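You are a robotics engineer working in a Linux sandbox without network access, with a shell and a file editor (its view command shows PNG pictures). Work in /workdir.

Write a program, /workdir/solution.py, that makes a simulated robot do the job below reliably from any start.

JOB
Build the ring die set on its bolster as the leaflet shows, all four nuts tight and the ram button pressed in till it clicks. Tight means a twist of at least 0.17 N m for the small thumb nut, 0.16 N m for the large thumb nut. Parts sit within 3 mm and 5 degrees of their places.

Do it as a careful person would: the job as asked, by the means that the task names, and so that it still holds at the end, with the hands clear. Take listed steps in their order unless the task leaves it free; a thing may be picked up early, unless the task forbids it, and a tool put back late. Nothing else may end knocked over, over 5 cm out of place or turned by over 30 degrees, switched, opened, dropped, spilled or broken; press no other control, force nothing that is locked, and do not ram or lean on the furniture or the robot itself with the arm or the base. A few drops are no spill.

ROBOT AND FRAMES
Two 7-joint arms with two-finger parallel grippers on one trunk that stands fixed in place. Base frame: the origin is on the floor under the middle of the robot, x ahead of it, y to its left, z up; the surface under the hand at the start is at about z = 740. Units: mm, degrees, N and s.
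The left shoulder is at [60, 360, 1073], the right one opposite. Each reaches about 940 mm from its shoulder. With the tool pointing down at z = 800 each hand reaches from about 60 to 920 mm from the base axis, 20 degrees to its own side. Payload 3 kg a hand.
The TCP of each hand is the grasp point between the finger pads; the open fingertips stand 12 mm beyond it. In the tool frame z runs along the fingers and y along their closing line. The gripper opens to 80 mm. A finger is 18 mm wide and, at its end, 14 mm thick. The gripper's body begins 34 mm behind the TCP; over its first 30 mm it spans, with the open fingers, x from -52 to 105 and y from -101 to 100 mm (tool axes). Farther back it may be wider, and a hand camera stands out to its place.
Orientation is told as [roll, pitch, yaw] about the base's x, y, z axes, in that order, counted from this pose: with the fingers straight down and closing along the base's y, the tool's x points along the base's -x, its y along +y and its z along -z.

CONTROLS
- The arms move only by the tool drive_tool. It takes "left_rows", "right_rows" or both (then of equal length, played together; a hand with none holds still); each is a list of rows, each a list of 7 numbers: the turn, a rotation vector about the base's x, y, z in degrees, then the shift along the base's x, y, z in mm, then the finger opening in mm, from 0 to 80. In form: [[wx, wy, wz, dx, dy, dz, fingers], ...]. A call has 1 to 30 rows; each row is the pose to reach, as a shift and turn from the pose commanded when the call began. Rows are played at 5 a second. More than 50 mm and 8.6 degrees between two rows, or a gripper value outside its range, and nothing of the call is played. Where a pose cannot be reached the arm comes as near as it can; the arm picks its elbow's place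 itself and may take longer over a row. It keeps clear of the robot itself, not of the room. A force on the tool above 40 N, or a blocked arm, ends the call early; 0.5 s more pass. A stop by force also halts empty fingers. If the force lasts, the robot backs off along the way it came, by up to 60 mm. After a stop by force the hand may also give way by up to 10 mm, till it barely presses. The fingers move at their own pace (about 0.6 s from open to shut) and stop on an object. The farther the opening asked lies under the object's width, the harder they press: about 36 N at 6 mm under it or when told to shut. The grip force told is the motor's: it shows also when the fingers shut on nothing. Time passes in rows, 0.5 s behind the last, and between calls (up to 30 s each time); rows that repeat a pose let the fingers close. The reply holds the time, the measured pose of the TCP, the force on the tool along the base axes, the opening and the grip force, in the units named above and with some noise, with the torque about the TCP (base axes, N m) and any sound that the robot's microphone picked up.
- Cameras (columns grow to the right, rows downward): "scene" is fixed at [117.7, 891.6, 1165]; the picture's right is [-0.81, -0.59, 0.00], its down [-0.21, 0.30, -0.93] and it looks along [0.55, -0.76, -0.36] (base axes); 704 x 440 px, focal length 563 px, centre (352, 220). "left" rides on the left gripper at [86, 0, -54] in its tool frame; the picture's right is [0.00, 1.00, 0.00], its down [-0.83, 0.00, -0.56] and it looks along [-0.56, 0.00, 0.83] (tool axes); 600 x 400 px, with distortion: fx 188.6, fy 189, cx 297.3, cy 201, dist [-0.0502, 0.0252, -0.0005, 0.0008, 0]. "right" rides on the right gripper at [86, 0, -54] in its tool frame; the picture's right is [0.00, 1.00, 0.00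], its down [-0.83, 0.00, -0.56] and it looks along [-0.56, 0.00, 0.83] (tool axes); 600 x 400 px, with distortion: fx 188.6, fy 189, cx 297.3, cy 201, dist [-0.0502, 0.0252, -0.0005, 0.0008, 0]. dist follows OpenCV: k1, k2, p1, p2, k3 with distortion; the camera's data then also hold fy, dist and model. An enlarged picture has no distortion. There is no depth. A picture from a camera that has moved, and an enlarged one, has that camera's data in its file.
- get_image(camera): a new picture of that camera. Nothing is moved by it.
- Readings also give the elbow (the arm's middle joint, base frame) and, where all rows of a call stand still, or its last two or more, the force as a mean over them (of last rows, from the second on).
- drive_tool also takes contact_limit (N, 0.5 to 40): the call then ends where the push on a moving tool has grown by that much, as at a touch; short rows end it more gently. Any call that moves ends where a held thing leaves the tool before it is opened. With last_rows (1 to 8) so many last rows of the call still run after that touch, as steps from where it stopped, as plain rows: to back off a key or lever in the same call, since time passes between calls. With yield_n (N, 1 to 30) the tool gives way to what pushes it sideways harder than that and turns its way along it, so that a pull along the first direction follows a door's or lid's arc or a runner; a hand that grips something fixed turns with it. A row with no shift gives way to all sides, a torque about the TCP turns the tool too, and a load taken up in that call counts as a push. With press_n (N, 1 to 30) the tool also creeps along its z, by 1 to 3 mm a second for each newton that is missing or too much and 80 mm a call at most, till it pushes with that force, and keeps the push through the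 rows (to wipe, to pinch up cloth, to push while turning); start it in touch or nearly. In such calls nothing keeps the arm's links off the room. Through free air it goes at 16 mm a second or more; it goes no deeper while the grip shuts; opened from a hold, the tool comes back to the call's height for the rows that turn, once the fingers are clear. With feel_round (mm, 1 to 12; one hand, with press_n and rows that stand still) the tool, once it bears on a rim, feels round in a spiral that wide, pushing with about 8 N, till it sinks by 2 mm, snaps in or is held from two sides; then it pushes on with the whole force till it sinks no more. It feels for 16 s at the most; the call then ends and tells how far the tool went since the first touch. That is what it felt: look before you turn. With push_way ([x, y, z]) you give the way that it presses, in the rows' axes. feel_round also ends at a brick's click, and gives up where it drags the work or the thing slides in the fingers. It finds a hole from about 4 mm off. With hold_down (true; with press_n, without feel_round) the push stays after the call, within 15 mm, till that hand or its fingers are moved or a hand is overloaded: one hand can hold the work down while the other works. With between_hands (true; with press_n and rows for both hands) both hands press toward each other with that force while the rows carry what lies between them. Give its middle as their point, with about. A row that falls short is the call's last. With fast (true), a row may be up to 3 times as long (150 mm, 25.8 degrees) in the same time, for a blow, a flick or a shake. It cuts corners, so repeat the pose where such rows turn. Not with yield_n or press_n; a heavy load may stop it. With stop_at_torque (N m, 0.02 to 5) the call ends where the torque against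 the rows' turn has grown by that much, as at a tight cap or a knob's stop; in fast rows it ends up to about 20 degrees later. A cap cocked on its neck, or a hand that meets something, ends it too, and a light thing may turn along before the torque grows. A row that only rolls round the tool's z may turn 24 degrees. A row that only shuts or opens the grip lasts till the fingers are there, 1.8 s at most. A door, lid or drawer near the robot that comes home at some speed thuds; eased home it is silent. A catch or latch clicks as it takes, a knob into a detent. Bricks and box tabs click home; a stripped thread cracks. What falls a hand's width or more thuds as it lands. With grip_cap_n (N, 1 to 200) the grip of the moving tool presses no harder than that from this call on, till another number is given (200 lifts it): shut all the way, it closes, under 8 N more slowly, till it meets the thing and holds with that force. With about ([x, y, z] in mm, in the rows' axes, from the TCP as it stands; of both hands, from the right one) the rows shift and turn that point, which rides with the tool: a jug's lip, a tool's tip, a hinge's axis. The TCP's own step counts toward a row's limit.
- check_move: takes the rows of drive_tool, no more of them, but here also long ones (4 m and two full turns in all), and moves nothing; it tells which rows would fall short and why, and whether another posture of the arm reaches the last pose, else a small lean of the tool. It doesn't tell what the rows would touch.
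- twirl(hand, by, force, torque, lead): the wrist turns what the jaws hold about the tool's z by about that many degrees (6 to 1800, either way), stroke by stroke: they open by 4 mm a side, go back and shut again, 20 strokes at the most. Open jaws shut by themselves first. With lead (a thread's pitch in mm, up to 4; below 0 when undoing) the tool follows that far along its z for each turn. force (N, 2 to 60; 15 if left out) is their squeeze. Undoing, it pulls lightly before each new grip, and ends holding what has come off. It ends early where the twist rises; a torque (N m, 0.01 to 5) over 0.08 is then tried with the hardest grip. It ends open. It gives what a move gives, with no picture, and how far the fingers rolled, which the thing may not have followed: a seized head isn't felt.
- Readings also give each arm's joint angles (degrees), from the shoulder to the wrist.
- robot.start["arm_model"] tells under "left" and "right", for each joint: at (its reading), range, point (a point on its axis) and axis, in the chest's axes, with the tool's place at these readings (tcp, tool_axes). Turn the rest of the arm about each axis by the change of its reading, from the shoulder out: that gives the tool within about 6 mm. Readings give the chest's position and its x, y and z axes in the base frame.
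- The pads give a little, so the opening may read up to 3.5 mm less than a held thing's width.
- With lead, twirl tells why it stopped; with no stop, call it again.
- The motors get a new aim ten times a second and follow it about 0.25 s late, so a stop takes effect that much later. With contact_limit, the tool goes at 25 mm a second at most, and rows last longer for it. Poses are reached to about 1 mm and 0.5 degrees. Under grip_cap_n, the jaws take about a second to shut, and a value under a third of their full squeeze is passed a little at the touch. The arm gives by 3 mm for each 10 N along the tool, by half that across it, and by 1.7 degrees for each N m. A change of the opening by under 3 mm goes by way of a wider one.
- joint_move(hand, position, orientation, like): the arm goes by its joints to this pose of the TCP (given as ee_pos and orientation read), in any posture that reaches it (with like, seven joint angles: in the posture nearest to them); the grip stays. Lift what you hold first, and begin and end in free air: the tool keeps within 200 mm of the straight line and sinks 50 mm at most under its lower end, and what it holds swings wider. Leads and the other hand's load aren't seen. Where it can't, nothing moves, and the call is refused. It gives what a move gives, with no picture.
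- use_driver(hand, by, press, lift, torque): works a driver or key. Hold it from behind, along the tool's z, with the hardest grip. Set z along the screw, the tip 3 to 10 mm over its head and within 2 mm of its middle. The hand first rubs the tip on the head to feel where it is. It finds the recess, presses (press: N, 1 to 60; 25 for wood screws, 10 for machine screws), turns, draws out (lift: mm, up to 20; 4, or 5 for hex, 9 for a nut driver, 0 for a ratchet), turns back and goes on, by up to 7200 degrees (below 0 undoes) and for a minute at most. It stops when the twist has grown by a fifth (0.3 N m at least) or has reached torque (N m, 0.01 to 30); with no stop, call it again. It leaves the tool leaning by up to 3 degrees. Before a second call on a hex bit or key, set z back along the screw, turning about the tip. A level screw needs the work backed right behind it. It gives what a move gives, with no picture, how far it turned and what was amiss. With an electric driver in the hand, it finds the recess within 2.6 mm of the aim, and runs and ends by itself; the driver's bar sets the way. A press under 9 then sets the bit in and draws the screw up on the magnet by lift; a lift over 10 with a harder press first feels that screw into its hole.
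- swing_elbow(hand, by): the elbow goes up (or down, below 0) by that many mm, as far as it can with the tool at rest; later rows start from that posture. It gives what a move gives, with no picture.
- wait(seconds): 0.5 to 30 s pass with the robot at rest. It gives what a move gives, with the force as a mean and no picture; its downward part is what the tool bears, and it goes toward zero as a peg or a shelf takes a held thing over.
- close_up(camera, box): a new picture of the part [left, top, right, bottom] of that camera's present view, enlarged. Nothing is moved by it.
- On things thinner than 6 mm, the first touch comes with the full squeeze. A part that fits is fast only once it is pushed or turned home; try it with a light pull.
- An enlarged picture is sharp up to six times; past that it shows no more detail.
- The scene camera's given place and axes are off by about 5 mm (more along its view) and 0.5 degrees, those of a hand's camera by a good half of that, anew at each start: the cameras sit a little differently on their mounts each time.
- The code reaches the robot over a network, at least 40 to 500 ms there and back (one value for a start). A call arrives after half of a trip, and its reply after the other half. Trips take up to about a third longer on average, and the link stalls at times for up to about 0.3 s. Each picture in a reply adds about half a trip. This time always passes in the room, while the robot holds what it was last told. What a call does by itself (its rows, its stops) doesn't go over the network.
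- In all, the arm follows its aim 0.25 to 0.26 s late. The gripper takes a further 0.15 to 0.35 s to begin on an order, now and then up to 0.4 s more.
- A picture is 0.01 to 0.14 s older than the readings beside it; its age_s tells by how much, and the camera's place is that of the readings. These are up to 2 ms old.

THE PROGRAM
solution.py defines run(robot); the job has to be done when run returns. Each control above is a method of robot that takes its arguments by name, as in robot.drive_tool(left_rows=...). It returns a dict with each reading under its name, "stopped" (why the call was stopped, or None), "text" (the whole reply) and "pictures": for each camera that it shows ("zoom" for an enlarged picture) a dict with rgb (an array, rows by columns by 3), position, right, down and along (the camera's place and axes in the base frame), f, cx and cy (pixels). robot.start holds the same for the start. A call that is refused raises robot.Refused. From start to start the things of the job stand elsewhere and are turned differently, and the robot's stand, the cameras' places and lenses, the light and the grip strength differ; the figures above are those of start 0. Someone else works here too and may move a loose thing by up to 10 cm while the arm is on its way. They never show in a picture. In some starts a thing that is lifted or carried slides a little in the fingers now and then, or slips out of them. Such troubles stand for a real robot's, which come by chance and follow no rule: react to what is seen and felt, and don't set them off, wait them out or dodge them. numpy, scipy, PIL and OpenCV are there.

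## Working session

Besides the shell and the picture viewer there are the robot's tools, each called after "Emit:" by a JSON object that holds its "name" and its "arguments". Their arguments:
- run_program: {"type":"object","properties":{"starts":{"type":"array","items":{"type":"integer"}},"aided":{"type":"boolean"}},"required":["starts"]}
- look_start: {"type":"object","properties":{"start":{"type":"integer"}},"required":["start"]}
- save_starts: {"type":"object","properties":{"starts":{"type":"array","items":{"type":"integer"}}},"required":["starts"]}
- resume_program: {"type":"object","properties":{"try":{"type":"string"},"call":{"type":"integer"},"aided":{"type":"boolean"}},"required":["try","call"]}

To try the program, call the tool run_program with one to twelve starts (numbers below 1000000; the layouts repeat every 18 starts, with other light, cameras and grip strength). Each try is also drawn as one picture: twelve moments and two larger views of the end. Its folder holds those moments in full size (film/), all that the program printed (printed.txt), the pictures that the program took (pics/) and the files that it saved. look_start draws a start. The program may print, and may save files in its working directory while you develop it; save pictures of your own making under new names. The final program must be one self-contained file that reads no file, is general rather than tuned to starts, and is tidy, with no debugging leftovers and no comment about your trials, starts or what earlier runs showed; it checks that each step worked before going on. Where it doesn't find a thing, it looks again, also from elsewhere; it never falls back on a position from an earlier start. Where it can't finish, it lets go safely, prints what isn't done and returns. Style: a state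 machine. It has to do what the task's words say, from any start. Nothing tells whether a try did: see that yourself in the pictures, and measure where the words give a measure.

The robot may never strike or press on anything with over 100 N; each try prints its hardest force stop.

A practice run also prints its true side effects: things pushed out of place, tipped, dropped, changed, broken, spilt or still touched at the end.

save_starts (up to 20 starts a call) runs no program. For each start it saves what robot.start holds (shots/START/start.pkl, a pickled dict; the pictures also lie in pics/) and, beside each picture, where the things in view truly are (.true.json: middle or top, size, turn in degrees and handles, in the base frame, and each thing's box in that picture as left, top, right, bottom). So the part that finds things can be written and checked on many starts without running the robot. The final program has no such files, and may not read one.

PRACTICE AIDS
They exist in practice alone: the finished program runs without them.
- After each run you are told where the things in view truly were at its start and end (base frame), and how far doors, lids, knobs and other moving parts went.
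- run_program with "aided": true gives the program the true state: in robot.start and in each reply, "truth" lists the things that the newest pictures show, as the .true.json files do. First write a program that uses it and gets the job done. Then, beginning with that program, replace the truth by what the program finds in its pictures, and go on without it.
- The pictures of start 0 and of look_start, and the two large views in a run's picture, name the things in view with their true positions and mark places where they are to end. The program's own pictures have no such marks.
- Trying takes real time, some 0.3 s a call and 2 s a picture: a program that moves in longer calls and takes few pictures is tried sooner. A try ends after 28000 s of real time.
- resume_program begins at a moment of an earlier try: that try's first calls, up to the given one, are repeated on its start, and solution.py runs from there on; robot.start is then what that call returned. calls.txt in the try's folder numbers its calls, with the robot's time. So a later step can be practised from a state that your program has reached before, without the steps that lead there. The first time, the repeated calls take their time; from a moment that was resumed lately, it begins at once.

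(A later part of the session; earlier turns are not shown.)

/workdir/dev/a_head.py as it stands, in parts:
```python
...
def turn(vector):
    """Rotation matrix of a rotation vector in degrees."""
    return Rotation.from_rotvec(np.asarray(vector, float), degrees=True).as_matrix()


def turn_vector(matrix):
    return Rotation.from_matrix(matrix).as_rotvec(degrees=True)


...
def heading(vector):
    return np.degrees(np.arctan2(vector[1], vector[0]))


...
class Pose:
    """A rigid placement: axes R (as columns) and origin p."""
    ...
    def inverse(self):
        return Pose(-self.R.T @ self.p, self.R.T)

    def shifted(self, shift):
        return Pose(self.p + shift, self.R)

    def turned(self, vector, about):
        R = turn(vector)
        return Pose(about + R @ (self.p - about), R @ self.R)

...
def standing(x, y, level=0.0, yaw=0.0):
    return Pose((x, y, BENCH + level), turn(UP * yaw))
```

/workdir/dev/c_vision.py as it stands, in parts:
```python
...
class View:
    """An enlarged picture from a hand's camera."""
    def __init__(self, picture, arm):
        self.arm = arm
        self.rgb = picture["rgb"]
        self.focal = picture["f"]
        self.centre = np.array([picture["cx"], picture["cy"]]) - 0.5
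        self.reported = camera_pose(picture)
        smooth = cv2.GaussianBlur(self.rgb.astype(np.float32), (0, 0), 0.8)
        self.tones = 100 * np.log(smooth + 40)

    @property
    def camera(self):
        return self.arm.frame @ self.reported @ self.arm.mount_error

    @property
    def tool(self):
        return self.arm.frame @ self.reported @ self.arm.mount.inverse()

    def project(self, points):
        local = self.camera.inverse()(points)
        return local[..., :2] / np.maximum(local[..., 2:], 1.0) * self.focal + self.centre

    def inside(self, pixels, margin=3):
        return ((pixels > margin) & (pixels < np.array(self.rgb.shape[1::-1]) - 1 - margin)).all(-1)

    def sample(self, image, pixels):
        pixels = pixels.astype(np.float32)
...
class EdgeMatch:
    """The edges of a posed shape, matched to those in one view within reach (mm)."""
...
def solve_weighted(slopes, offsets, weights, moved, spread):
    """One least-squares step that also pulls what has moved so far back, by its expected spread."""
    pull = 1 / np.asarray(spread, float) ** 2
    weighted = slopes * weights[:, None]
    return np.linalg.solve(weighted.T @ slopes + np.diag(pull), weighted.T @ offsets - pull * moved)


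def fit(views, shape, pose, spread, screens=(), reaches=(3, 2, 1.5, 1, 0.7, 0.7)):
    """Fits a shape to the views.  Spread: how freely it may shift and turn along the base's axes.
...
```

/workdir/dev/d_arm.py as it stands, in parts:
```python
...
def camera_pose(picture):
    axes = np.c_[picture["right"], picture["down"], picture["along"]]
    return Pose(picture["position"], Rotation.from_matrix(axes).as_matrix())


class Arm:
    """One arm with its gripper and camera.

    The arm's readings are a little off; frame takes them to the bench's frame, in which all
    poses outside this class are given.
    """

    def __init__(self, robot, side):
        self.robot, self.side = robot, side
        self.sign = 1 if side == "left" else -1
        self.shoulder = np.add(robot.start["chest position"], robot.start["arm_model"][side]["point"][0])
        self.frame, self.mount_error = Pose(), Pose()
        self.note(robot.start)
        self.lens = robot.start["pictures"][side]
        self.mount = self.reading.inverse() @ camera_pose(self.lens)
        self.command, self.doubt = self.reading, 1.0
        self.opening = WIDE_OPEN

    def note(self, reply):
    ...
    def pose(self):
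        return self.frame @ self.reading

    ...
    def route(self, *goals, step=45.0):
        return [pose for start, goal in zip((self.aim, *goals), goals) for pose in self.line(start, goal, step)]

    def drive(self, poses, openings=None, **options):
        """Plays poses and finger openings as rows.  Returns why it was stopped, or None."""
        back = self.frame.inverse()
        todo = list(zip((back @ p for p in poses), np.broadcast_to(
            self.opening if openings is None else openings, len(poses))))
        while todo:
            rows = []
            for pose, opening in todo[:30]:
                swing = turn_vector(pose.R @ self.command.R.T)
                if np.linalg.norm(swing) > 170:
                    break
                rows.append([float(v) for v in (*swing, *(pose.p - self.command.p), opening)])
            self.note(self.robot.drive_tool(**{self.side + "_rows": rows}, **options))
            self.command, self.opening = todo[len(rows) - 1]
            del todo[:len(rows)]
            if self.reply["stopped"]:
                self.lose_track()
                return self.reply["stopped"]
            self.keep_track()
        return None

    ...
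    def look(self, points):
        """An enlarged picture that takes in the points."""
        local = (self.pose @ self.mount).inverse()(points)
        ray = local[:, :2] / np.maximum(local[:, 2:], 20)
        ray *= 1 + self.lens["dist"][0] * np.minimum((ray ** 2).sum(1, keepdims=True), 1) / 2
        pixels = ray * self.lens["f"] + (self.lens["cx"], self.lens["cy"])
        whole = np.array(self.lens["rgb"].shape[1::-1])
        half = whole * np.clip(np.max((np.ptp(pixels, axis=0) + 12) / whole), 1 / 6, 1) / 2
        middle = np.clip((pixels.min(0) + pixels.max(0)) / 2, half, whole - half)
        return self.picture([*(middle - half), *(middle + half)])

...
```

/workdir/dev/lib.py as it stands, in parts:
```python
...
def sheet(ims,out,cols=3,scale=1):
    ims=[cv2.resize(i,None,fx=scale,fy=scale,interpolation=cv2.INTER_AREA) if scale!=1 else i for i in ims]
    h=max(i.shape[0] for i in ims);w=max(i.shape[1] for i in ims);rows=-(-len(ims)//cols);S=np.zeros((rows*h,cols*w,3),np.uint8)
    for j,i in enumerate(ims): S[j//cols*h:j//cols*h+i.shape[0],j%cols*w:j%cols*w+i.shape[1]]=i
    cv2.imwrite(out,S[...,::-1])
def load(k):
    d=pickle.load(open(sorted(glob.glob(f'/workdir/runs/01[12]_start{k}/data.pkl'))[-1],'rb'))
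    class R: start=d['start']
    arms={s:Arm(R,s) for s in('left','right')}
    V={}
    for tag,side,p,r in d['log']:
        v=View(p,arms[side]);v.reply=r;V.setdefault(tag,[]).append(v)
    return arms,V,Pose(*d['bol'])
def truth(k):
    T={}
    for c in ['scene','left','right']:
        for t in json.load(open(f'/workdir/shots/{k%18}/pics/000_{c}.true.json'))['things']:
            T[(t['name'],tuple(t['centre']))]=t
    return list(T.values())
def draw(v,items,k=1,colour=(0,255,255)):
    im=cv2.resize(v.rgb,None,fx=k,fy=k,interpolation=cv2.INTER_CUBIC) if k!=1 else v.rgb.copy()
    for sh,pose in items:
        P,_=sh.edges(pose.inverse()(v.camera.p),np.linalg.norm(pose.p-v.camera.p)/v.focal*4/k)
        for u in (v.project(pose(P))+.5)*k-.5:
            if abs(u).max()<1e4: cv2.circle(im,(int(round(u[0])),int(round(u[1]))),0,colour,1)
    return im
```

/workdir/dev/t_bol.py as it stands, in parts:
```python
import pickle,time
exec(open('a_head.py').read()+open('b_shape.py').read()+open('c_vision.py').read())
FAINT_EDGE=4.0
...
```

```bash
cd /workdir/dev; python3 - <<'E'
from lib import *
np.set_printoptions(suppress=True,linewidth=200,precision=2)
for k in range(11):
    arms,V,bol=load(k)
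    T=[]
    for a in arms.values():
        for i,x in enumerate((440,580,720)):
            for y in (100,300,500)[::(1 if (i%2==0)==(a.sign>0) else -1)]: T.append((x,y*a.sign,1066))
    E=np.array([np.array(v.reply[v.arm.side+'_ee_pos'])-t for v,t in zip(V['survey'],T)])
    print(k,'sd',E[:9].std(0),E[9:].std(0),'dt',round(V['survey'][8].reply['time']-V['survey'][0].reply['time'],1),end=' | ')
    for s,a in arms.items():
        A=[];b=[];rot=[]
        for v in V['survey']+V['cal']+V['leaflet']:
            if v.arm is a:
                a.note(v.reply);A.append(np.c_[np.eye(3),a.reading.R]);b.append(v.reported.p-a.reading.p);rot.append(turn_vector(a.reading.R.T@v.reported.R))
        A=np.vstack(A);b=np.hstack(b);x=np.linalg.lstsq(A,b,rcond=None)[0]
        print(x,(A@x-b).std().round(2),np.mean(rot,0),np.std(rot,0).max().round(2),end=' ')
    print()
E
```

```text
0 sd [2.07 1.39 1.5 ] [0.86 1.46 1.21] dt 16.6 | [  0.8   -0.07   0.18  86.12  -0.08 -54.17] 0.17 [-26.85 -26.92  87.06] 0.06 [  0.07  -0.65   0.12  86.23   0.04 -53.53] 0.15 [-26.79 -26.92  87.05] 0.07 
1 sd [1.52 1.61 1.07] [1.39 1.04 1.4 ] dt 19.8 | [ -0.62   0.29   0.3   86.27   0.14 -54.11] 0.23 [-26.9  -26.83  87.12] 0.06 [ -0.     0.62  -0.34  86.1   -0.03 -53.99] 0.19 [-26.88 -26.85  87.13] 0.06 
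2 sd [0.84 0.8  0.31] [0.25 0.74 0.35] dt 18.5 | [ -0.74   0.3   -0.16  86.23  -0.12 -54.5 ] 0.21 [-26.81 -26.84  87.  ] 0.06 [ -0.11   0.57  -0.25  87.31   0.03 -53.08] 0.21 [-26.8  -26.83  87.02] 0.05 
3 sd [0.33 0.53 0.69] [0.73 0.49 0.48] dt 22.2 | [  0.88  -0.22   0.43  86.17  -0.1  -54.03] 0.24 [-26.81 -26.82  87.08] 0.05 [ -0.06  -0.71  -0.16  86.21  -0.07 -53.75] 0.21 [-26.81 -26.83  87.08] 0.05 
4 sd [0.68 1.01 1.07] [0.77 0.94 0.95] dt 19.3 | [ -0.7    0.42   0.5   86.17  -0.04 -53.93] 0.17 [-26.78 -26.86  87.07] 0.06 [  0.11   0.73  -0.65  86.21  -0.07 -54.36] 0.18 [-26.77 -26.86  87.1 ] 0.04 
5 sd [0.98 0.86 0.79] [0.99 1.05 0.74] dt 16.9 | [  0.8    0.59   0.39  86.76  -0.16 -53.6 ] 0.16 [-26.78 -26.72  87.13] 0.05 [  0.51  -0.47  -0.76  86.22  -0.01 -54.41] 0.2 [-26.8  -26.73  87.15] 0.06 
6 sd [0.67 0.74 0.95] [0.93 1.13 0.84] dt 16.6 | [ -0.83   0.12   0.18  86.21   0.07 -54.24] 0.14 [-26.83 -26.78  86.99] 0.03 [ -0.     0.5    0.27  86.36   0.11 -53.48] 0.16 [-26.84 -26.8   86.98] 0.04 
7 sd [0.68 0.73 0.73] [0.42 0.52 0.83] dt 16.2 | [  0.89  -0.27   0.4   86.42   0.13 -53.98] 0.16 [-26.84 -26.89  87.03] 0.05 [  0.22  -0.53   0.18  86.28  -0.02 -53.49] 0.18 [-26.81 -26.91  87.04] 0.06 
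8 sd [0.98 0.79 1.  ] [0.7  0.7  0.54] dt 19.6 | [ -0.62  -0.05   0.09  86.13  -0.07 -54.24] 0.21 [-26.76 -26.82  87.16] 0.04 [ -0.21   0.38  -0.33  86.31  -0.01 -54.  ] 0.15 [-26.77 -26.8   87.16] 0.04 
9 sd [0.38 0.71 0.44] [0.34 0.53 0.68] dt 17.4 | [  0.49   0.5    0.13  85.94   0.04 -54.35] 0.18 [-26.76 -26.81  87.03] 0.03 [  0.6   -0.3   -0.44  86.39  -0.05 -54.1 ] 0.18 [-26.77 -26.79  87.05] 0.04 
10 sd [1.52 1.42 1.16] [1.54 1.39 1.13] dt 16.5 | [ -0.04   0.96   0.01  86.36  -0.   -54.43] 0.14 [-26.78 -26.73  87.09] 0.06 [  0.62   0.27   0.17  86.21   0.11 -53.41] 0.18 [-26.81 -26.74  87.13] 0.04 
```

```bash
cd /workdir; cat runs/009_start0/printed.txt | head -50; cat runs/009_start0/solution.py | head -30; grep step runs/010_start1/printed.txt
```

```text
zero
left 0.8 [0 0 0] [ 0.1  0.2 -0.3] [0.0, 0.2, -0.1] None
left 0.8 [0 0 0] [ 0.1  0.2 -0.3] [0.0, 0.2, -0.1] None
long
left 1.1 [  0   0 -80] [-0.1 -1.   0.3] [0.0, 0.2, -0.1] None
left 0.8 [0 0 0] [-0.2 -1.2  0.6] [0.0, 0.2, -0.1] None
left 1.0 [ 0.2  1.2 -0.6] [ 0.5  0.3 -0.1] [0.0, 0.2, -0.1] None
left 1.0 [-0.5 -0.3  0.1] [0.5 0.2 0. ] [0.0, 0.2, -0.1] None
left 0.9 [-0.5 -0.2  0. ] [-0.3 -0.3 -0.1] [0.0, 0.2, -0.1] None
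small steps
left 1.0 [0.3 0.  0. ] [-0.5  1.   0.1] [0.0, 0.2, -0.1] None
left 1.0 [0.3 0.  0. ] [0.  0.  0.2] [0.0, 0.2, -0.1] None
left 1.0 [-0.5  0.   0. ] [-0.5 -0.5  0.1] [0.0, 0.2, -0.1] None
left 0.9 [0.  0.5 0. ] [-0.2  0.4 -0.1] [0.0, 0.2, -0.1] None
left 1.0 [ 0 -1  0] [-0.9  0.9  0.1] [0.0, 0.2, -0.1] None
left 1.0 [1 0 0] [-1.4  0.1 -0.1] [0.0, 0.2, -0.1] None
left 1.0 [ 1.4 -0.1  0.1] [-0.1  0.   0.1] [0.0, 0.2, -0.1] None
descents
left 1.2 [ 0  0 -5] [ 0.2  0.6 -1. ] [0.0, 0.2, -0.1] None
left 1.2 [ 0  0 -5] [ 0.4  0.7 -0.9] [0.0, 0.2, -0.1] None
left 1.2 [ 0  0 -5] [ 0.4  0.7 -0.6] [0.0, 0.2, -0.1] None
left 1.7 [  0   0 -12] [ 1.7  0.4 -0.4] [0.0, 0.2, -0.1] None
left 1.8 [  0   0 -12] [ 1.   0.  -0.2] [0.0, 0.2, -0.1] None
up
left 0.8 [ 0  0 40] [-0.8  0.9 -3.6] [0.0, 0.2, -0.1] None
left 1.0 [ 0.8 -0.9  3.6] [0.6 0.2 1.7] [0.0, 0.2, -0.1] None
left 0.9 [-0.6 -0.2 -1.7] [0.7 0.2 0.5] [0.0, 0.2, -0.1] None
slow side
left 1.8 [30  0  0] [ 1.8 -1.2  0.6] [0.0, 0.3, -0.1] None
left 1.0 [-1.8  1.2 -0.6] [0.1 0.  0.9] [0.0, 0.2, -0.1] None
left 1.0 [-0.1  0.  -0.9] [0.  0.  0.1] [0.0, 0.2, -0.1] None
left 1.1 [ 0  0 -5] [-0.4 -0.3 -0.1] [0.0, 0.2, -0.1] None
left 1.2 [ 0  0 -5] [-1.  -0.1 -0.2] [0.0, 0.2, -0.1] None
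left 1.2 [ 0  0 -5] [-1.4  0.7  0.2] [0.0, 0.2, -0.1] None
zero
right 1.5 [0 0 0] [0.3 0.3 0.4] [0.1, 0.0, 0.2] None
right 0.8 [0 0 0] [0.3 0.2 0.2] [0.1, 0.0, 0.2] None
long
right 1.1 [  0   0 -80] [0.2 0.5 0.3] [0.1, 0.1, 0.2] None
right 0.8 [0 0 0] [ 0.2  0.3 -0.1] [0.1, 0.0, 0.2] None
right 1.0 [-0.2 -0.3  0.1] [-0.3 -0.1  0. ] [0.1, 0.0, 0.2] None
right 1.0 [0.3 0.1 0. ] [ 0.3  0.6 -0.2] [0.1, 0.1, 0.2] None
right 0.9 [-0.3 -0.6  0.2] [ 0.2 -0.7  0.9] [0.1, 0.0, 0.2] None
small steps
right 1.0 [0.3 0.  0. ] [-0.2 -0.7  0.9] [0.1, 0.0, 0.2] None
right 1.0 [0.3 0.  0. ] [ 0.3 -0.1  0. ] [0.1, 0.0, 0.2] None
right 1.0 [-0.5  0.   0. ] [ 0.2 -0.7  0.1] [0.1, 0.0, 0.2] None
right 0.9 [0.  0.5 0. ] [-0.7 -0.4  0. ] [0.1, 0.0, 0.2] None
right 1.0 [ 0 -1  0] [-0.7 -0.7  0. ] [0.1, 0.0, 0.2] None
right 1.0 [1 0 0] [-0.2 -1.1  0.1] [0.1, 0.1, 0.2] None
import numpy as np
def run(robot):
    for hand,P in [('left',[600,250,1000]),('right',[620,0,1000])]:
        r=robot.joint_move(hand=hand,position=P,orientation=[0,0,0])
        P=np.array(P,float)
        def d(rows,**k):
            nonlocal r
            t=r['time'];r=robot.drive_tool(**{hand+'_rows':[[0,0,0,*map(float,x),80] for x in rows]},**k)
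            print(hand,round(r['time']-t,1),np.round(rows[-1],1),(np.array(r[hand+'_ee_pos'])-P).round(1),r[hand+'_orientation'],r['stopped'])
        def fix(n):
            for i in range(n):
                e=P-r[hand+'_ee_pos']; d([e,e])
        print('zero');d([[0,0,0]]);d([[0,0,0]])
        print('long');P+=[0,0,-80];d([[0,0,-40],[0,0,-80]]);d([[0,0,0]]);fix(3)
        print('small steps')
        for s in ([.3,0,0],[.3,0,0],[-.5,0,0],[0,.5,0],[0,-1,0],[1,0,0]):
            P+=s;d([s,s])
        fix(1)
        print('descents')
        for k in range(3): P+=[0,0,-5];d([[0,0,-2.5],[0,0,-5],[0,0,-5]])
        for k in range(2): P+=[0,0,-12];d([[0,0,-2*j] for j in range(1,7)],contact_limit=5)
        print('up');P+=[0,0,40];d([[0,0,40]]);fix(2)
        print('slow side');P+=[30,0,0];d([[5*j,0,0] for j in range(1,7)]);fix(2)
        for k in range(3): P+=[0,0,-5];d([[0,0,-2.5],[0,0,-5],[0,0,-5]])
        robot.joint_move(hand=hand,position=[400,550 if hand=='left' else -500,1050],orientation=[0,0,0])
tiny step sd [0.08 0.03 0.09] lag1 [  nan   nan -0.47] walk sd [0.   0.   0.01] [0. 0. 0.]
0.2 step sd [0.34 0.43 0.46] lag1 [-0.13 -0.01 -0.51] walk sd [0.55 0.44 0.35] [0. 0. 0.]
3mm step sd [0.48 0.68 0.47] lag1 [ 0.13 -0.3   0.19] walk sd [0.59 0.53 0.57] [0.   0.05 0.03]
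20mm step sd [0.55 0.65 0.61] lag1 [-0.27 -0.58 -0.09] walk sd [0.49 0.48 0.52] [0.   0.05 0.03]
back step sd [0.58 1.01 0.56] lag1 [-0.61 -0.59 -0.29] walk sd [0.36 0.6  0.43] [0.   0.05 0.  ]
rot step sd [0.64 0.75 0.62] lag1 [-0.45 -0.37 -0.46] walk sd [0.51 0.54 0.5 ] [ 0.04  0.06 15.08]
limit step sd [0.58 0.75 0.8 ] lag1 [-0.25 -0.36 -0.41] walk sd [0.55 0.52 0.77] [0. 0. 0.]
yield step sd [0.41 0.16 0.6 ] lag1 [-0.74 -0.02 -0.46] walk sd [0.27 0.14 0.32] [0. 0. 0.]
```

```bash
cd /workdir/dev; cat > t1.py <<'E'
from lib import *
np.set_printoptions(suppress=True,linewidth=200,precision=2)
exec(open('x_collect.py').read().split('def run')[0])
def calibrate(arm,views,pose):
    moved=np.zeros(12)
    for reach in (6,4,3,2,1.5,1,.7,.7):
        M=[m for m in (EdgeMatch(v,B,pose,reach) for v in views) if m.share>.3]
        step=solve_weighted(np.vstack([np.c_[m.by_pose,m.by_camera] for m in M]),np.hstack([m.offset for m in M]),np.hstack([m.weight*40/m.count*m.share for m in M]),moved,[9,9,3,.2,.2,5,3,3,3,.4,.4,.4])
        moved+=step;pose=pose.turned(step[3:6],pose.p).shifted(step[:3]);arm.mount_error=arm.mount_error@Pose(step[6:9],turn(step[9:]))
    return pose,moved,[m.support for m in M]
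if __name__=='__main__':
  for k in range(11):
    for use in(0,1):
      arms,V,bol=load(k)
      for s,a in arms.items():
        cal=[v for v in V['cal'] if v.arm is a];sur=[v for v in V['survey'] if v.arm is a]
        p,m,sup=calibrate(a,cal+(sur if use else []),bol)
        D=np.array([fit([v],B,p,[3,3,3,0,0,0],reaches=(1.5,1,.7))[0].p-p.p for v in cal])
        print(k,use,s[0],p.p,turn_vector(p.R),m[6:9],m[9:],'rms',np.sqrt((D**2).mean(0)),round(np.mean(sup),2))
E
python3 t1.py
```

```text
0 0 l [666.48 134.31 739.47] [-0.05 -0.05 -0.13] [-1.82  1.24  0.13] [ 0.13 -0.12  0.07] rms [0.11 0.08 0.27] 0.77
0 0 r [666.33 134.54 739.26] [-0.19  0.03 -0.09] [-1.84  0.88  1.47] [-0.24 -0.49 -0.17] rms [0.56 0.23 0.52] 0.5
0 1 l [666.48 134.33 739.48] [-0.04 -0.05 -0.02] [-2.04  1.27  0.18] [ 0.14 -0.06 -0.02] rms [0.13 0.09 0.29] 0.74
0 1 r [666.39 134.67 738.96] [-0.17 -0.01 -0.06] [-2.1   1.17  1.59] [-0.18 -0.41 -0.15] rms [0.65 0.25 0.45] 0.56
1 0 l [614.79  85.55 739.42] [ 0.06 -0.06 -0.14] [ 0.67 -1.34  0.71] [0.07 0.39 0.08] rms [0.13 0.16 0.42] 0.72
1 0 r [615.44  85.82 739.03] [ 0.02 -0.01  0.07] [1.19 1.02 3.11] [0.14 0.19 0.02] rms [0.13 0.07 0.13] 0.63
1 1 l [614.77  85.52 739.45] [ 0.03 -0.07 -0.06] [ 0.73 -1.44  0.77] [ 0.05  0.39 -0.01] rms [0.12 0.18 0.45] 0.7
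1 1 r [615.5   85.76 739.16] [-0.05 -0.02 -0.07] [1.97 0.84 3.31] [0.1  0.01 0.1 ] rms [0.21 0.11 0.25] 0.62
2 0 l [614.26  84.9  739.88] [-0.   -0.   -0.12] [-0.54 -0.42 -0.41] [-0.12 -0.13 -0.19] rms [0.09 0.09 0.19] 0.78
2 0 r [615.13  85.18 739.07] [-0.07 -0.03  0.11] [-2.56  4.43 -2.34] [ 0.16 -0.25 -0.04] rms [0.05 0.09 0.32] 0.69
2 1 l [614.28  84.9  740.05] [ 0.02 -0.03 -0.02] [-0.94 -0.57 -0.32] [-0.16 -0.04 -0.24] rms [0.14 0.12 0.26] 0.77
2 1 r [615.15  85.17 739.08] [-0.08 -0.04 -0.03] [-2.25  4.53 -2.27] [ 0.18 -0.33  0.08] rms [0.06 0.12 0.34] 0.67
3 0 l [616.06  84.49 740.18] [-0.04  0.02 -0.13] [-2.73  0.32 -0.04] [-0.13 -0.11  0.19] rms [0.09 0.15 0.17] 0.78
3 0 r [614.51  84.71 740.46] [-0.13 -0.01  0.15] [-3.66  0.17  2.31] [-0.62  0.38 -0.02] rms [0.13 0.38 0.34] 0.58
3 1 l [616.05  84.5  740.25] [-0.03  0.01 -0.02] [-3.14  0.17  0.11] [-0.16 -0.02  0.12] rms [0.15 0.18 0.3 ] 0.77
3 1 r [614.63  84.54 740.48] [-0.18  0.03 -0.05] [-2.65  1.32  2.46] [-0.41  0.13  0.1 ] rms [0.21 0.51 0.26] 0.61
4 0 l [614.43  34.89 739.77] [-0.06  0.01  0.03] [-1.01 -0.76 -2.11] [ 0.04 -0.15  0.32] rms [0.08 0.08 0.09] 0.72
4 0 r [615.16  35.27 738.59] [-0.05  0.02 -0.11] [-1.04 -0.05  4.43] [ 0.07  0.27 -0.07] rms [0.09 0.07 0.25] 0.74
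4 1 l [614.42  34.89 739.84] [-0.03  0.01 -0.04] [-1.12 -0.81 -2.11] [ 0.03 -0.14  0.4 ] rms [0.1  0.09 0.11] 0.7
4 1 r [615.16  35.24 738.59] [-0.07  0.01 -0.06] [-0.98 -0.06  4.49] [ 0.08  0.27 -0.14] rms [0.09 0.08 0.23] 0.74
5 0 l [615.54 -14.53 740.09] [ 0.05  0.01 -0.17] [-1.68  3.76  1.39] [ 0.03  0.14 -0.03] rms [0.04 0.17 0.23] 0.76
5 0 r [615.11 -15.33 738.71] [ 0.01 -0.02 -0.16] [-3.67 -0.15  3.65] [-0.02 -0.03  0.03] rms [0.08 0.13 0.32] 0.7
5 1 l [615.52 -14.51 740.02] [ 0.02  0.05 -0.05] [-1.77  3.92  1.45] [ 0.07  0.18 -0.17] rms [0.03 0.19 0.23] 0.77
5 1 r [615.14 -15.33 738.77] [-0.05 -0.08 -0.03] [-3.4  -0.21  3.76] [-0.04 -0.06 -0.12] rms [0.13 0.14 0.33] 0.7
6 0 l [614.28  85.11 739.92] [ 0.02  0.01 -0.06] [ 0.83 -0.6   2.52] [-0.11 -0.18 -0.11] rms [0.06 0.1  0.25] 0.76
6 0 r [615.24  85.58 739.32] [-0.06 -0.03 -0.03] [ 0.36 -0.68 -0.57] [0.04 0.18 0.08] rms [0.12 0.17 0.28] 0.68
6 1 l [614.28  85.1  740.03] [ 0.02 -0.    0.03] [ 0.62 -0.79  2.6 ] [-0.16 -0.14 -0.17] rms [0.09 0.12 0.3 ] 0.75
6 1 r [615.23  85.6  739.33] [-0.04 -0.02 -0.06] [ 0.23 -0.7  -0.66] [0.03 0.2  0.13] rms [0.1  0.16 0.28] 0.69
7 0 l [666.32  34.15 740.09] [-0.03 -0.08 -0.05] [ 2.27 -0.09 -2.23] [ 0.01 -0.11 -0.03] rms [0.08 0.1  0.18] 0.76
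7 0 r [665.71  33.92 739.62] [-0.05 -0.04 -0.14] [-2.15  1.12 -7.33] [-0.12  0.12 -0.11] rms [0.09 0.19 0.29] 0.74
7 1 l [666.26  34.17 740.12] [-0.01 -0.05 -0.04] [ 2.17 -0.03 -2.06] [ 0.03 -0.1  -0.04] rms [0.12 0.13 0.26] 0.76
7 1 r [665.71  33.88 739.53] [-0.09 -0.03 -0.07] [-2.08  1.29 -7.26] [-0.07  0.11 -0.17] rms [0.08 0.2  0.3 ] 0.74
8 0 l [ 614.43 -115.16  740.54] [-0.   -0.02  0.01] [ 0.04  1.01 -1.12] [0.21 0.13 0.01] rms [0.08 0.21 0.26] 0.79
8 0 r [ 614.56 -114.51  738.6 ] [ 0.    0.03 -0.16] [-0.26 -0.67 -3.63] [ 0.08 -0.14 -0.14] rms [0.11 0.13 0.21] 0.67
8 1 l [ 614.4  -115.15  740.49] [-0.  0. -0.] [ 0.21  1.11 -1.12] [0.24 0.09 0.  ] rms [0.07 0.21 0.27] 0.79
8 1 r [ 614.58 -114.49  738.73] [-0.05  0.   -0.04] [-0.19 -0.84 -3.65] [ 0.03 -0.13 -0.29] rms [0.14 0.14 0.21] 0.66
9 0 l [615.7   85.02 739.86] [-0.05 -0.01  0.04] [ 0.53 -1.9   1.38] [ 0.12 -0.16  0.22] rms [0.12 0.05 0.19] 0.79
9 0 r [615.49  84.23 738.66] [-0.08  0.04 -0.02] [-0.79 -0.38  0.47] [-0.24  0.33  0.11] rms [0.1  0.09 0.19] 0.73
9 1 l [615.68  85.02 739.86] [-0.05 -0.   -0.02] [ 0.73 -1.92  1.4 ] [ 0.12 -0.21  0.27] rms [0.13 0.06 0.2 ] 0.79
9 1 r [615.51  84.26 738.77] [-0.07  0.03 -0.07] [-0.69 -0.53  0.38] [-0.29  0.3   0.16] rms [0.11 0.09 0.2 ] 0.74
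10 0 l [614.72 185.95 740.08] [-0.   -0.    0.05] [-3.37  1.15  3.07] [-0.11 -0.03  0.15] rms [0.1  0.12 0.32] 0.74
10 0 r [615.34 185.4  739.39] [0.01 0.04 0.11] [-1.75 -0.87 -0.25] [-0.04 -0.19 -0.05] rms [0.1  0.14 0.24] 0.78
10 1 l [614.66 186.03 739.84] [ 0.03  0.05 -0.04] [-3.23  1.6   3.39] [ 0.02 -0.07  0.22] rms [0.15 0.17 0.37] 0.73
10 1 r [615.37 185.39 739.55] [ 0.01  0.04 -0.07] [-1.33 -1.   -0.22] [-0.08 -0.3   0.09] rms [0.16 0.13 0.25] 0.79
```

```bash
cd /workdir/dev; python3 - <<'E'
from t1 import *
ims=[]
for k in (0,):
    arms,V,bol=load(k);a=arms['right']
    cal=[v for v in V['cal'] if v.arm is a]
    p,m,sup=calibrate(a,cal,bol);print(np.round(sup,2),[round(v.focal) for v in cal])
    ims+=[draw(v,[(B,p)]) for v in cal]
sheet(ims,'../pics/m.png',3)
E
```

```text
[0.7  0.29 0.32 0.27 0.68 0.75] [512, 356, 410, 390, 574, 424]
```

View /workdir/pics/m.png

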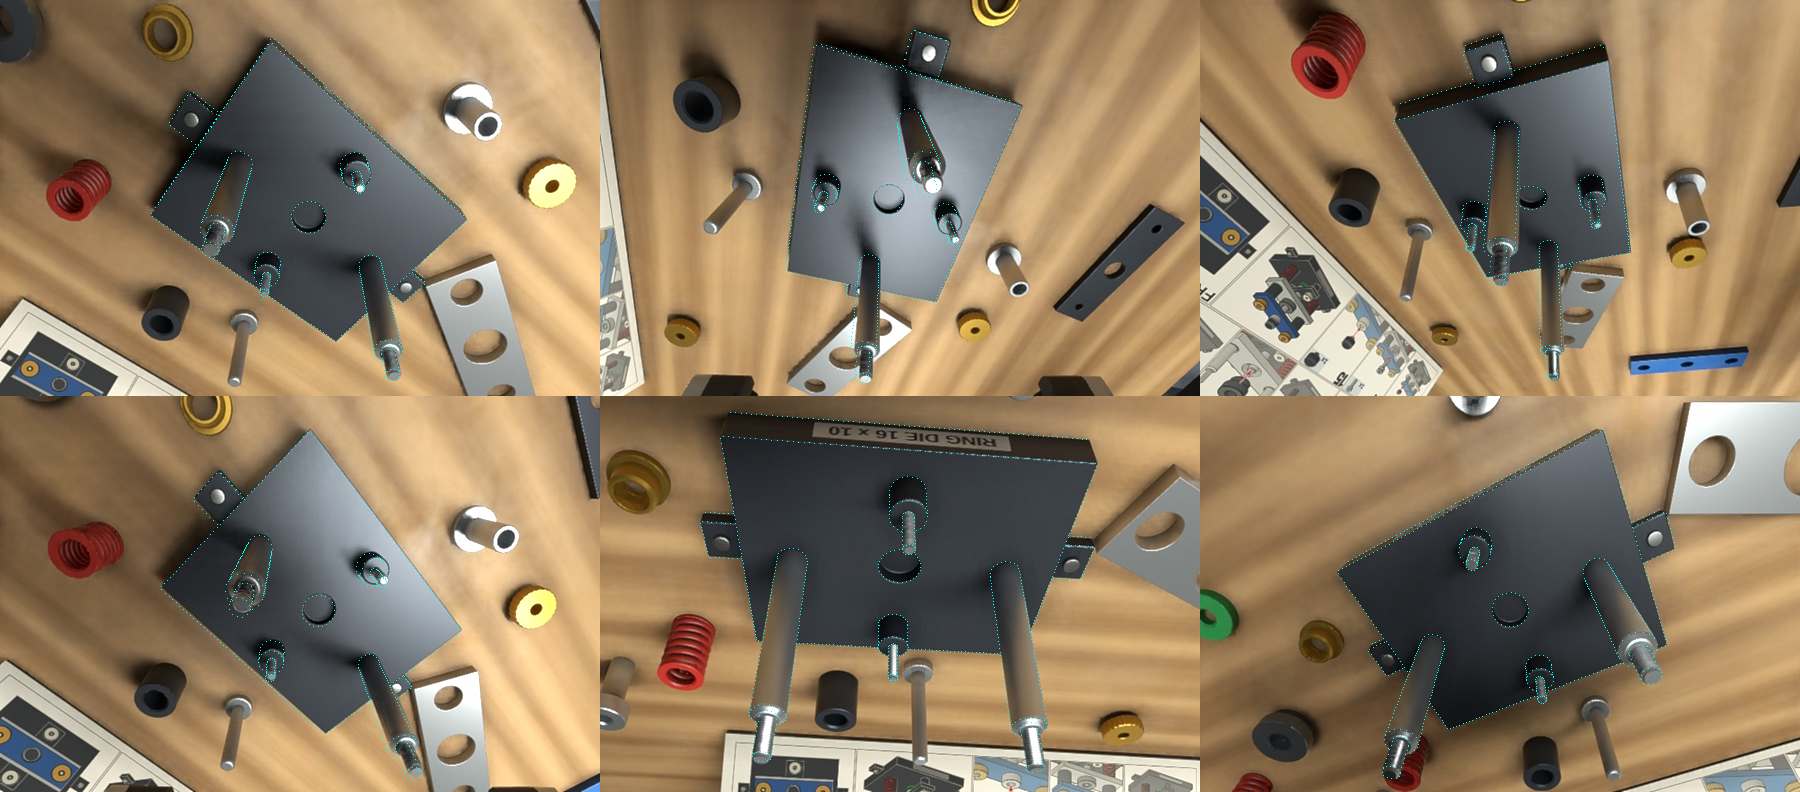

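```bash
cd /workdir/dev; python3 - <<'E'
s=open('c_vision.py').read()
s=s.replace('''        self.reported = camera_pose(picture)
''','''        self.reported, self.reading = camera_pose(picture), arm.pose
''').replace("return self.arm.frame @ self.reported @ self.arm.mount_error","return self.reported.shifted(-self.arm.camera_bias) @ self.arm.mount_error").replace("return self.arm.frame @ self.reported @ self.arm.mount.inverse()","return self.reported.shifted(-self.arm.camera_bias) @ self.arm.mount.inverse()")
s+='''

def calibrate(views, shape, pose):
    """Finds how each camera really sits on its hand, from views of one shape.  Returns the shape's pose."""
    arms = list(dict.fromkeys(view.arm for view in views))
    for arm in arms:
        own = [view for view in views if view.arm is arm]
        slopes = np.vstack([np.c_[np.eye(3), view.reading.R] for view in own])
        offsets = np.hstack([view.reported.p - view.reading(arm.mount.p) for view in own])
        found = solve_weighted(slopes, offsets, np.full(len(offsets), 25.0), np.zeros(6), [0.6] * 6)
        arm.camera_bias, arm.mount = found[:3], arm.mount.shifted(found[3:])
    moved = np.zeros(6 + 6 * len(arms))
    spread = [9, 9, 0.3, 0.01, 0.01, 5] + [3, 3, 3, 0.3, 0.3, 0.3] * len(arms)
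    for reach in np.geomspace(9, 0.7, 16):
        matches = [(view.arm, EdgeMatch(view, shape, pose, reach)) for view in views]
        slopes = [np.hstack([m.by_pose] + [m.by_camera * (arm is other) for other in arms]) for arm, m in matches]
        weights = [m.weight * m.share * 40 / max(m.count, 1) for _, m in matches]
        step = solve_weighted(np.vstack(slopes), np.hstack([m.offset for _, m in matches]), np.hstack(weights),
                              moved, spread)
        moved += step
        pose = pose.turned(step[3:6], pose.p).shifted(step[:3])
        for arm, change in zip(arms, step[6:].reshape(-1, 6)):
            arm.mount_error = arm.mount_error @ Pose(change[:3], turn(change[3:]))
    return standing(*pose.p[:2], yaw=heading(pose.R[:, 0]))
'''
open('c_vision.py','w').write(s)
s=open('d_arm.py').read()
s=s.replace('''    """One arm with its gripper and camera.

    The arm's readings are a little off; frame takes them to the bench's frame, in which all
    poses outside this class are given.
    """
''','''    """One arm with its gripper and camera.  Pose is where the tool reads to be, aim where it was sent."""
''')
s=s.replace("self.frame, self.mount_error = Pose(), Pose()","self.camera_bias, self.mount_error = np.zeros(3), Pose()")
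s=s.replace('''    @property
    def pose(self):
        return self.frame @ self.reading

    @property
    def aim(self):
        return self.frame @ self.command

''','')
s=s.replace('''        back = self.frame.inverse()
        todo = list(zip((back @ p for p in poses), np.broadcast_to(
            self.opening if openings is None else openings, len(poses))))
''','''        todo = list(zip(poses, np.broadcast_to(self.opening if openings is None else openings, len(poses))))
''')
s=s.replace('self.reading','self.pose').replace('self.command','self.aim')
open('d_arm.py','w').write(s)
s=open('lib.py').read()
s=s.replace("v=View(p,arms[side])","arms[side].note(r);v=View(p,arms[side])")
open('lib.py','w').write(s)
E
cat > t1.py <<'E'
from lib import *
np.set_printoptions(suppress=True,linewidth=200,precision=2)
exec(open('x_collect.py').read().split('def run')[0])
if __name__=='__main__':
  C={}
  for k in range(11):
      arms,V,bol=load(k);t=time.time()
      p=calibrate(V['cal'],B,bol);t=time.time()-t
      print(k,p.p,round(heading(p.R[:,0]),2),round(t,1),end=' ')
      for s,a in arms.items():
        cal=[v for v in V['cal'] if v.arm is a]
        F=[fit([v],B,p,[3,3,3,0,0,0],reaches=(1.5,1,.7)) for v in cal];D=np.array([f[0].p-p.p for f in F])
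        print(s[0],a.mount.p,a.mount_error.p,'rms',np.sqrt((D**2).mean(0)),np.mean([f[1] for f in F]).round(2),end=' ')
      print()
E
python3 t1.py
```

```text
0 [665.63 134.44 740.  ] -0.06 3.0 l [ 86.06  -0.13 -54.17] [-1.96  1.36 -0.16] rms [0.09 0.06 0.48] 0.76 r [ 86.19   0.1  -53.65] [-4.14  2.5   0.66] rms [0.23 0.17 0.56] 0.76 
1 [615.42  85.25 740.  ] -0.05 3.0 l [ 86.2    0.17 -54.42] [ 0.85 -1.24  0.48] rms [0.13 0.17 0.53] 0.73 r [ 86.04   0.05 -53.86] [1.43 0.97 2.77] rms [0.18 0.1  0.31] 0.65 
2 [615.09  84.74 740.  ] -0.01 2.8 l [ 86.35  -0.08 -54.43] [-0.65 -0.35 -0.31] rms [0.08 0.11 0.19] 0.78 r [ 87.26   0.07 -53.  ] [-2.64  4.48 -2.81] rms [0.09 0.08 0.44] 0.69 
3 [615.22  84.73 740.  ] -0.04 3.3 l [ 86.12  -0.12 -54.11] [-3.02  0.27 -0.03] rms [0.1  0.14 0.3 ] 0.79 r [ 86.26  -0.16 -53.61] [-3.54  2.23  3.57] rms [0.11 0.15 0.26] 0.76 
4 [615.09  34.65 740.  ] -0.03 2.9 l [ 86.29  -0.05 -54.41] [-1.07 -0.68 -2.19] rms [0.08 0.09 0.26] 0.72 r [ 86.23  -0.1  -54.06] [-1.11 -0.05  3.82] rms [0.13 0.11 0.41] 0.74 
5 [614.81 -14.97 740.  ] -0.17 2.7 l [ 86.77  -0.07 -53.89] [-1.62  3.64  1.31] rms [0.08 0.18 0.31] 0.76 r [ 86.15  -0.04 -54.11] [-3.73  0.11  3.17] rms [0.08 0.13 0.35] 0.71 
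6 [615.12  85.05 740.  ] -0.04 3.0 l [ 86.18   0.02 -54.2 ] [ 0.85 -0.56  2.4 ] rms [0.08 0.12 0.33] 0.76 r [ 86.34   0.23 -53.58] [ 0.34 -0.67 -1.12] rms [0.15 0.17 0.42] 0.7 
7 [665.37  34.56 740.  ] -0.09 3.1 l [ 86.46   0.03 -54.1 ] [ 2.4   0.12 -2.29] rms [0.07 0.13 0.25] 0.76 r [ 86.17  -0.04 -53.63] [-2.28  1.16 -7.51] rms [0.12 0.18 0.39] 0.75 
8 [ 614.92 -114.94  740.  ] -0.07 3.0 l [ 86.3   -0.12 -54.15] [ 0.25  0.83 -0.87] rms [0.07 0.26 0.3 ] 0.8 r [ 86.3   -0.03 -53.91] [-0.42 -0.54 -4.39] rms [0.09 0.19 0.35] 0.69 
9 [615.11  84.61 740.  ] 0.02 3.1 l [ 85.94   0.03 -54.34] [ 0.43 -1.92  1.31] rms [0.14 0.04 0.32] 0.8 r [ 86.32  -0.06 -53.91] [-0.8  -0.24 -0.13] rms [0.14 0.13 0.42] 0.73 
10 [614.86 185.14 740.  ] 0.11 2.8 l [ 86.35   0.06 -54.35] [-3.4   1.28  3.18] rms [0.11 0.18 0.3 ] 0.75 r [ 86.15   0.01 -53.38] [-1.68 -0.6  -0.71] rms [0.13 0.14 0.3 ] 0.79 
```

```bash
cd /workdir/dev; cat > t2.py <<'E'
from t1 import *
import meas
def cal(k):
    f=f'/tmp/cal{k}.pkl';arms,V,bol=load(k)
    if not os.path.exists(f):
        p=calibrate(V['cal'],B,bol)
        pickle.dump((p.p,p.R,{s:(a.camera_bias,a.mount.p,a.mount_error.p,a.mount_error.R) for s,a in arms.items()}),open(f,'wb'))
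    p,R,A=pickle.load(open(f,'rb'))
    for s,a in arms.items(): a.camera_bias,a.mount.p=A[s][:2];a.mount_error=Pose(*A[s][2:])
    return arms,V,Pose(p,R)
def mv(v):
    c=v.camera;return meas.V(dict(rgb=v.rgb,position=c.p,right=c.R[:,0],down=c.R[:,1],along=c.R[:,2],f=v.focal,cx=v.centre[0]+.5,cy=v.centre[1]+.5),'c')
def hit(v,uv,level):
    c=v.camera;d=c.R@np.r_[(np.array(uv)-v.centre)/v.focal,1];return c.p+d*(740+level-c.p[2])/d[2]
E
python3 - <<'E'
from t2 import *
ims=[]
for k in (0,3,7):
    arms,V,bol=cal(k);v=V['leaflet'][0];ims.append(v.rgb)
    g=v.rgb.min(2).astype(float);m=(g>0.55*np.percentile(g,97)).astype(np.uint8)
    cs,_=cv2.findContours(m,cv2.RETR_EXTERNAL,cv2.CHAIN_APPROX_SIMPLE);c=max(cs,key=cv2.contourArea);q=cv2.approxPolyDP(cv2.convexHull(c),6,True)[:,0]
    print(k,q.tolist(),[hit(v,u,0).round() for u in q if u[1]<q[:,1].mean()])
sheet(ims,'../pics/m.png',3)
E
```

```text
0 [[240, 221], [424, 223], [419, 334], [394, 351], [241, 350]] [array([880.,   4., 740.]), array([888., 430., 740.])]
3 [[211, 222], [395, 224], [390, 350], [213, 350]] [array([ 826., -112.,  740.]), array([835., 316., 740.])]
7 [[224, 210], [254, 198], [412, 224], [401, 336], [382, 351], [219, 348]] [array([ 834., -124.,  740.]), array([796., -53., 740.]), array([885., 301., 740.])]
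```

View /workdir/pics/m.png

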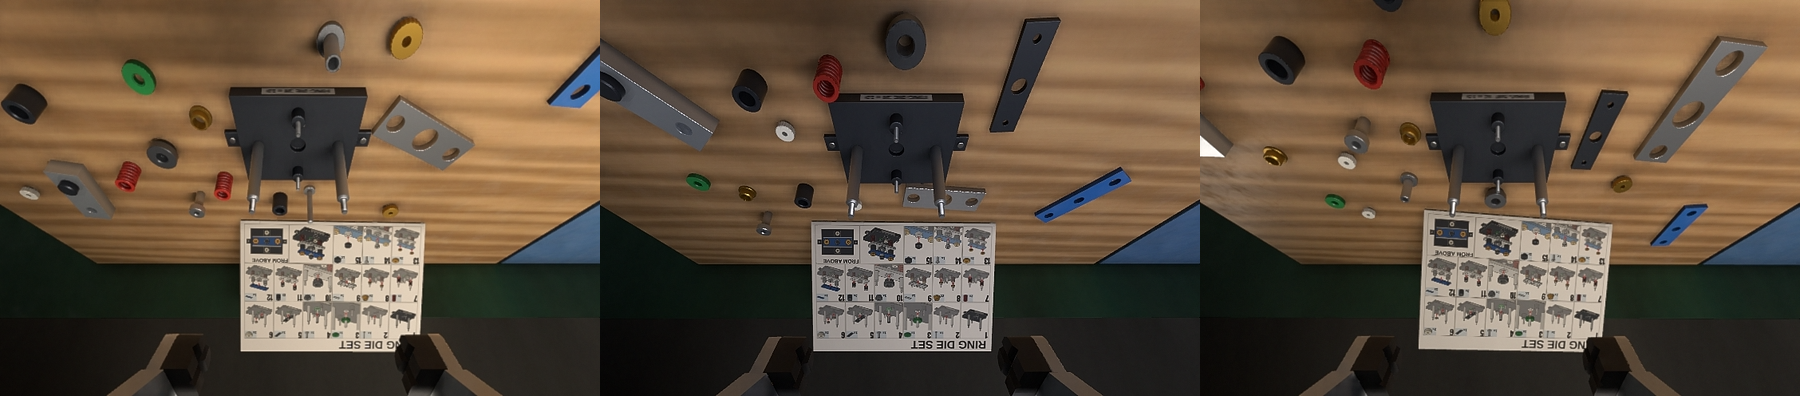

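```bash
cd /workdir/dev; python3 - <<'E'
from t2 import *
def leaf(d):
    return [('box',d['L']/2,0,d['L']/2,d['w'],-1.0,0)],meas.Rz(d['yaw'])@turn(-Y*d['s']),np.array([d['x'],d['y'],d['z']])
for k,x,y,yaw in((0,884,217,-1),(3,830,102,-1),(7,860,88,-7)):
    arms,V,bol=cal(k)
    views=[mv(v) for v in V['leaflet']+V['survey']+V['cal'] if v.inside(v.project(np.array([[x,y+s,740.] for s in(-200,0,200)]))).any()]
    d=dict(x=x,y=y,z=741,yaw=yaw,L=300,w=214,s=60)
    d=meas.fit(leaf,d,views[:1],['L','y'],ranges=(20,10,5),verbose=False)
    d=meas.fit(leaf,d,views,list(d),ranges=(8,5,3,2,2))
def rnd(d):
    sh=[];z=0
    for i in range(3):
        if 'r%d'%i in d: sh.append(('cyl',0,0,d['r%d'%i],z,d['h%d'%i])); z=d['h%d'%i]
    if 'b' in d: sh.append(('ring',0,0,d['b'],z))
    return sh,np.eye(3),np.array([d['x'],d['y'],d.get('z',740)])
arms,V,bol=cal(0)
d=dict(x=546,y=246,r0=10,h0=5,r1=16.5,h1=15,b=4.2)
views=[mv(v) for v in V['leaflet']+V['survey']+V['cal'] if v.inside(v.project(np.array([[546,246,740.]])),30).any()]
d=meas.fit(rnd,d,views,['x','y'],ranges=(12,8,5));d=meas.fit(rnd,d,views,list(d),ranges=(5,3,2,2))
def holder(d):
    sh=[('box',d['ox'],d['oy'],d['hx'],d['hy'],0,d['h']),('cyl',0,0,d['r'],d['h'],d['h1']),('ring',d['o2'],0,d['b'],d['h'])]
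    return sh,meas.Rz(d['yaw']),np.array([d['x'],d['y'],740])
for k in (0,2,4):
    arms,V,bol=cal(k);t=[t for t in truth(k) if t['name']=='ram button'][0];x,y=t['centre'][:2]
    views=[mv(v) for v in V['survey']+V['cal'] if v.inside(v.project(np.array([[x,y,740.]])),30).any()]
    d=dict(x=x,y=y,yaw=t['yaw']+180,ox=33,oy=0,o2=66,hx=60,hy=24,h=28,r=13,h1=41,b=7)
    d=meas.fit(holder,d,views,list(d),ranges=(8,5,3,2,2))
E
```

```text
{'x': 874.41, 'y': 216.27, 'z': 745.4, 'yaw': -1.55, 'L': 299.61, 'w': 210.03, 's': 61.05} med res 0.223 693
{'x': 819.07, 'y': 101.91, 'z': 745.86, 'yaw': -1.13, 'L': 299.66, 'w': 209.97, 's': 60.36} med res 0.155 857
{'x': 850.43, 'y': 87.15, 'z': 745.97, 'yaw': -7.05, 'L': 300.36, 'w': 210.16, 's': 60.54} med res 0.174 715
{'x': 546.96, 'y': 247.18} med res 0.827 1810
{'x': 547.0, 'y': 247.23, 'r0': 13694.2, 'h0': 4.37, 'r1': 15.0, 'h1': 14.77, 'b': 4.46} med res 0.385 1782
{'x': 737.35, 'y': -255.65, 'yaw': 348.77, 'ox': 33.8, 'oy': -0.01, 'o2': 67.83, 'hx': 59.97, 'hy': 23.88, 'h': 28.44, 'r': 12.58, 'h1': 40.17, 'b': 8.75} med res 0.221 1870
{'x': 659.41, 'y': -292.74, 'yaw': 13.15, 'ox': 33.9, 'oy': -0.2, 'o2': 67.74, 'hx': 59.89, 'hy': 24.0, 'h': 28.26, 'r': 12.51, 'h1': 40.18, 'b': 8.7} med res 0.279 2477
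{'x': 550.39, 'y': -347.29, 'yaw': 358.53, 'ox': 33.86, 'oy': 0.01, 'o2': 67.74, 'hx': 59.85, 'hy': 23.86, 'h': 28.42, 'r': 12.68, 'h1': 39.82, 'b': 8.85} med res 0.214 1869
```

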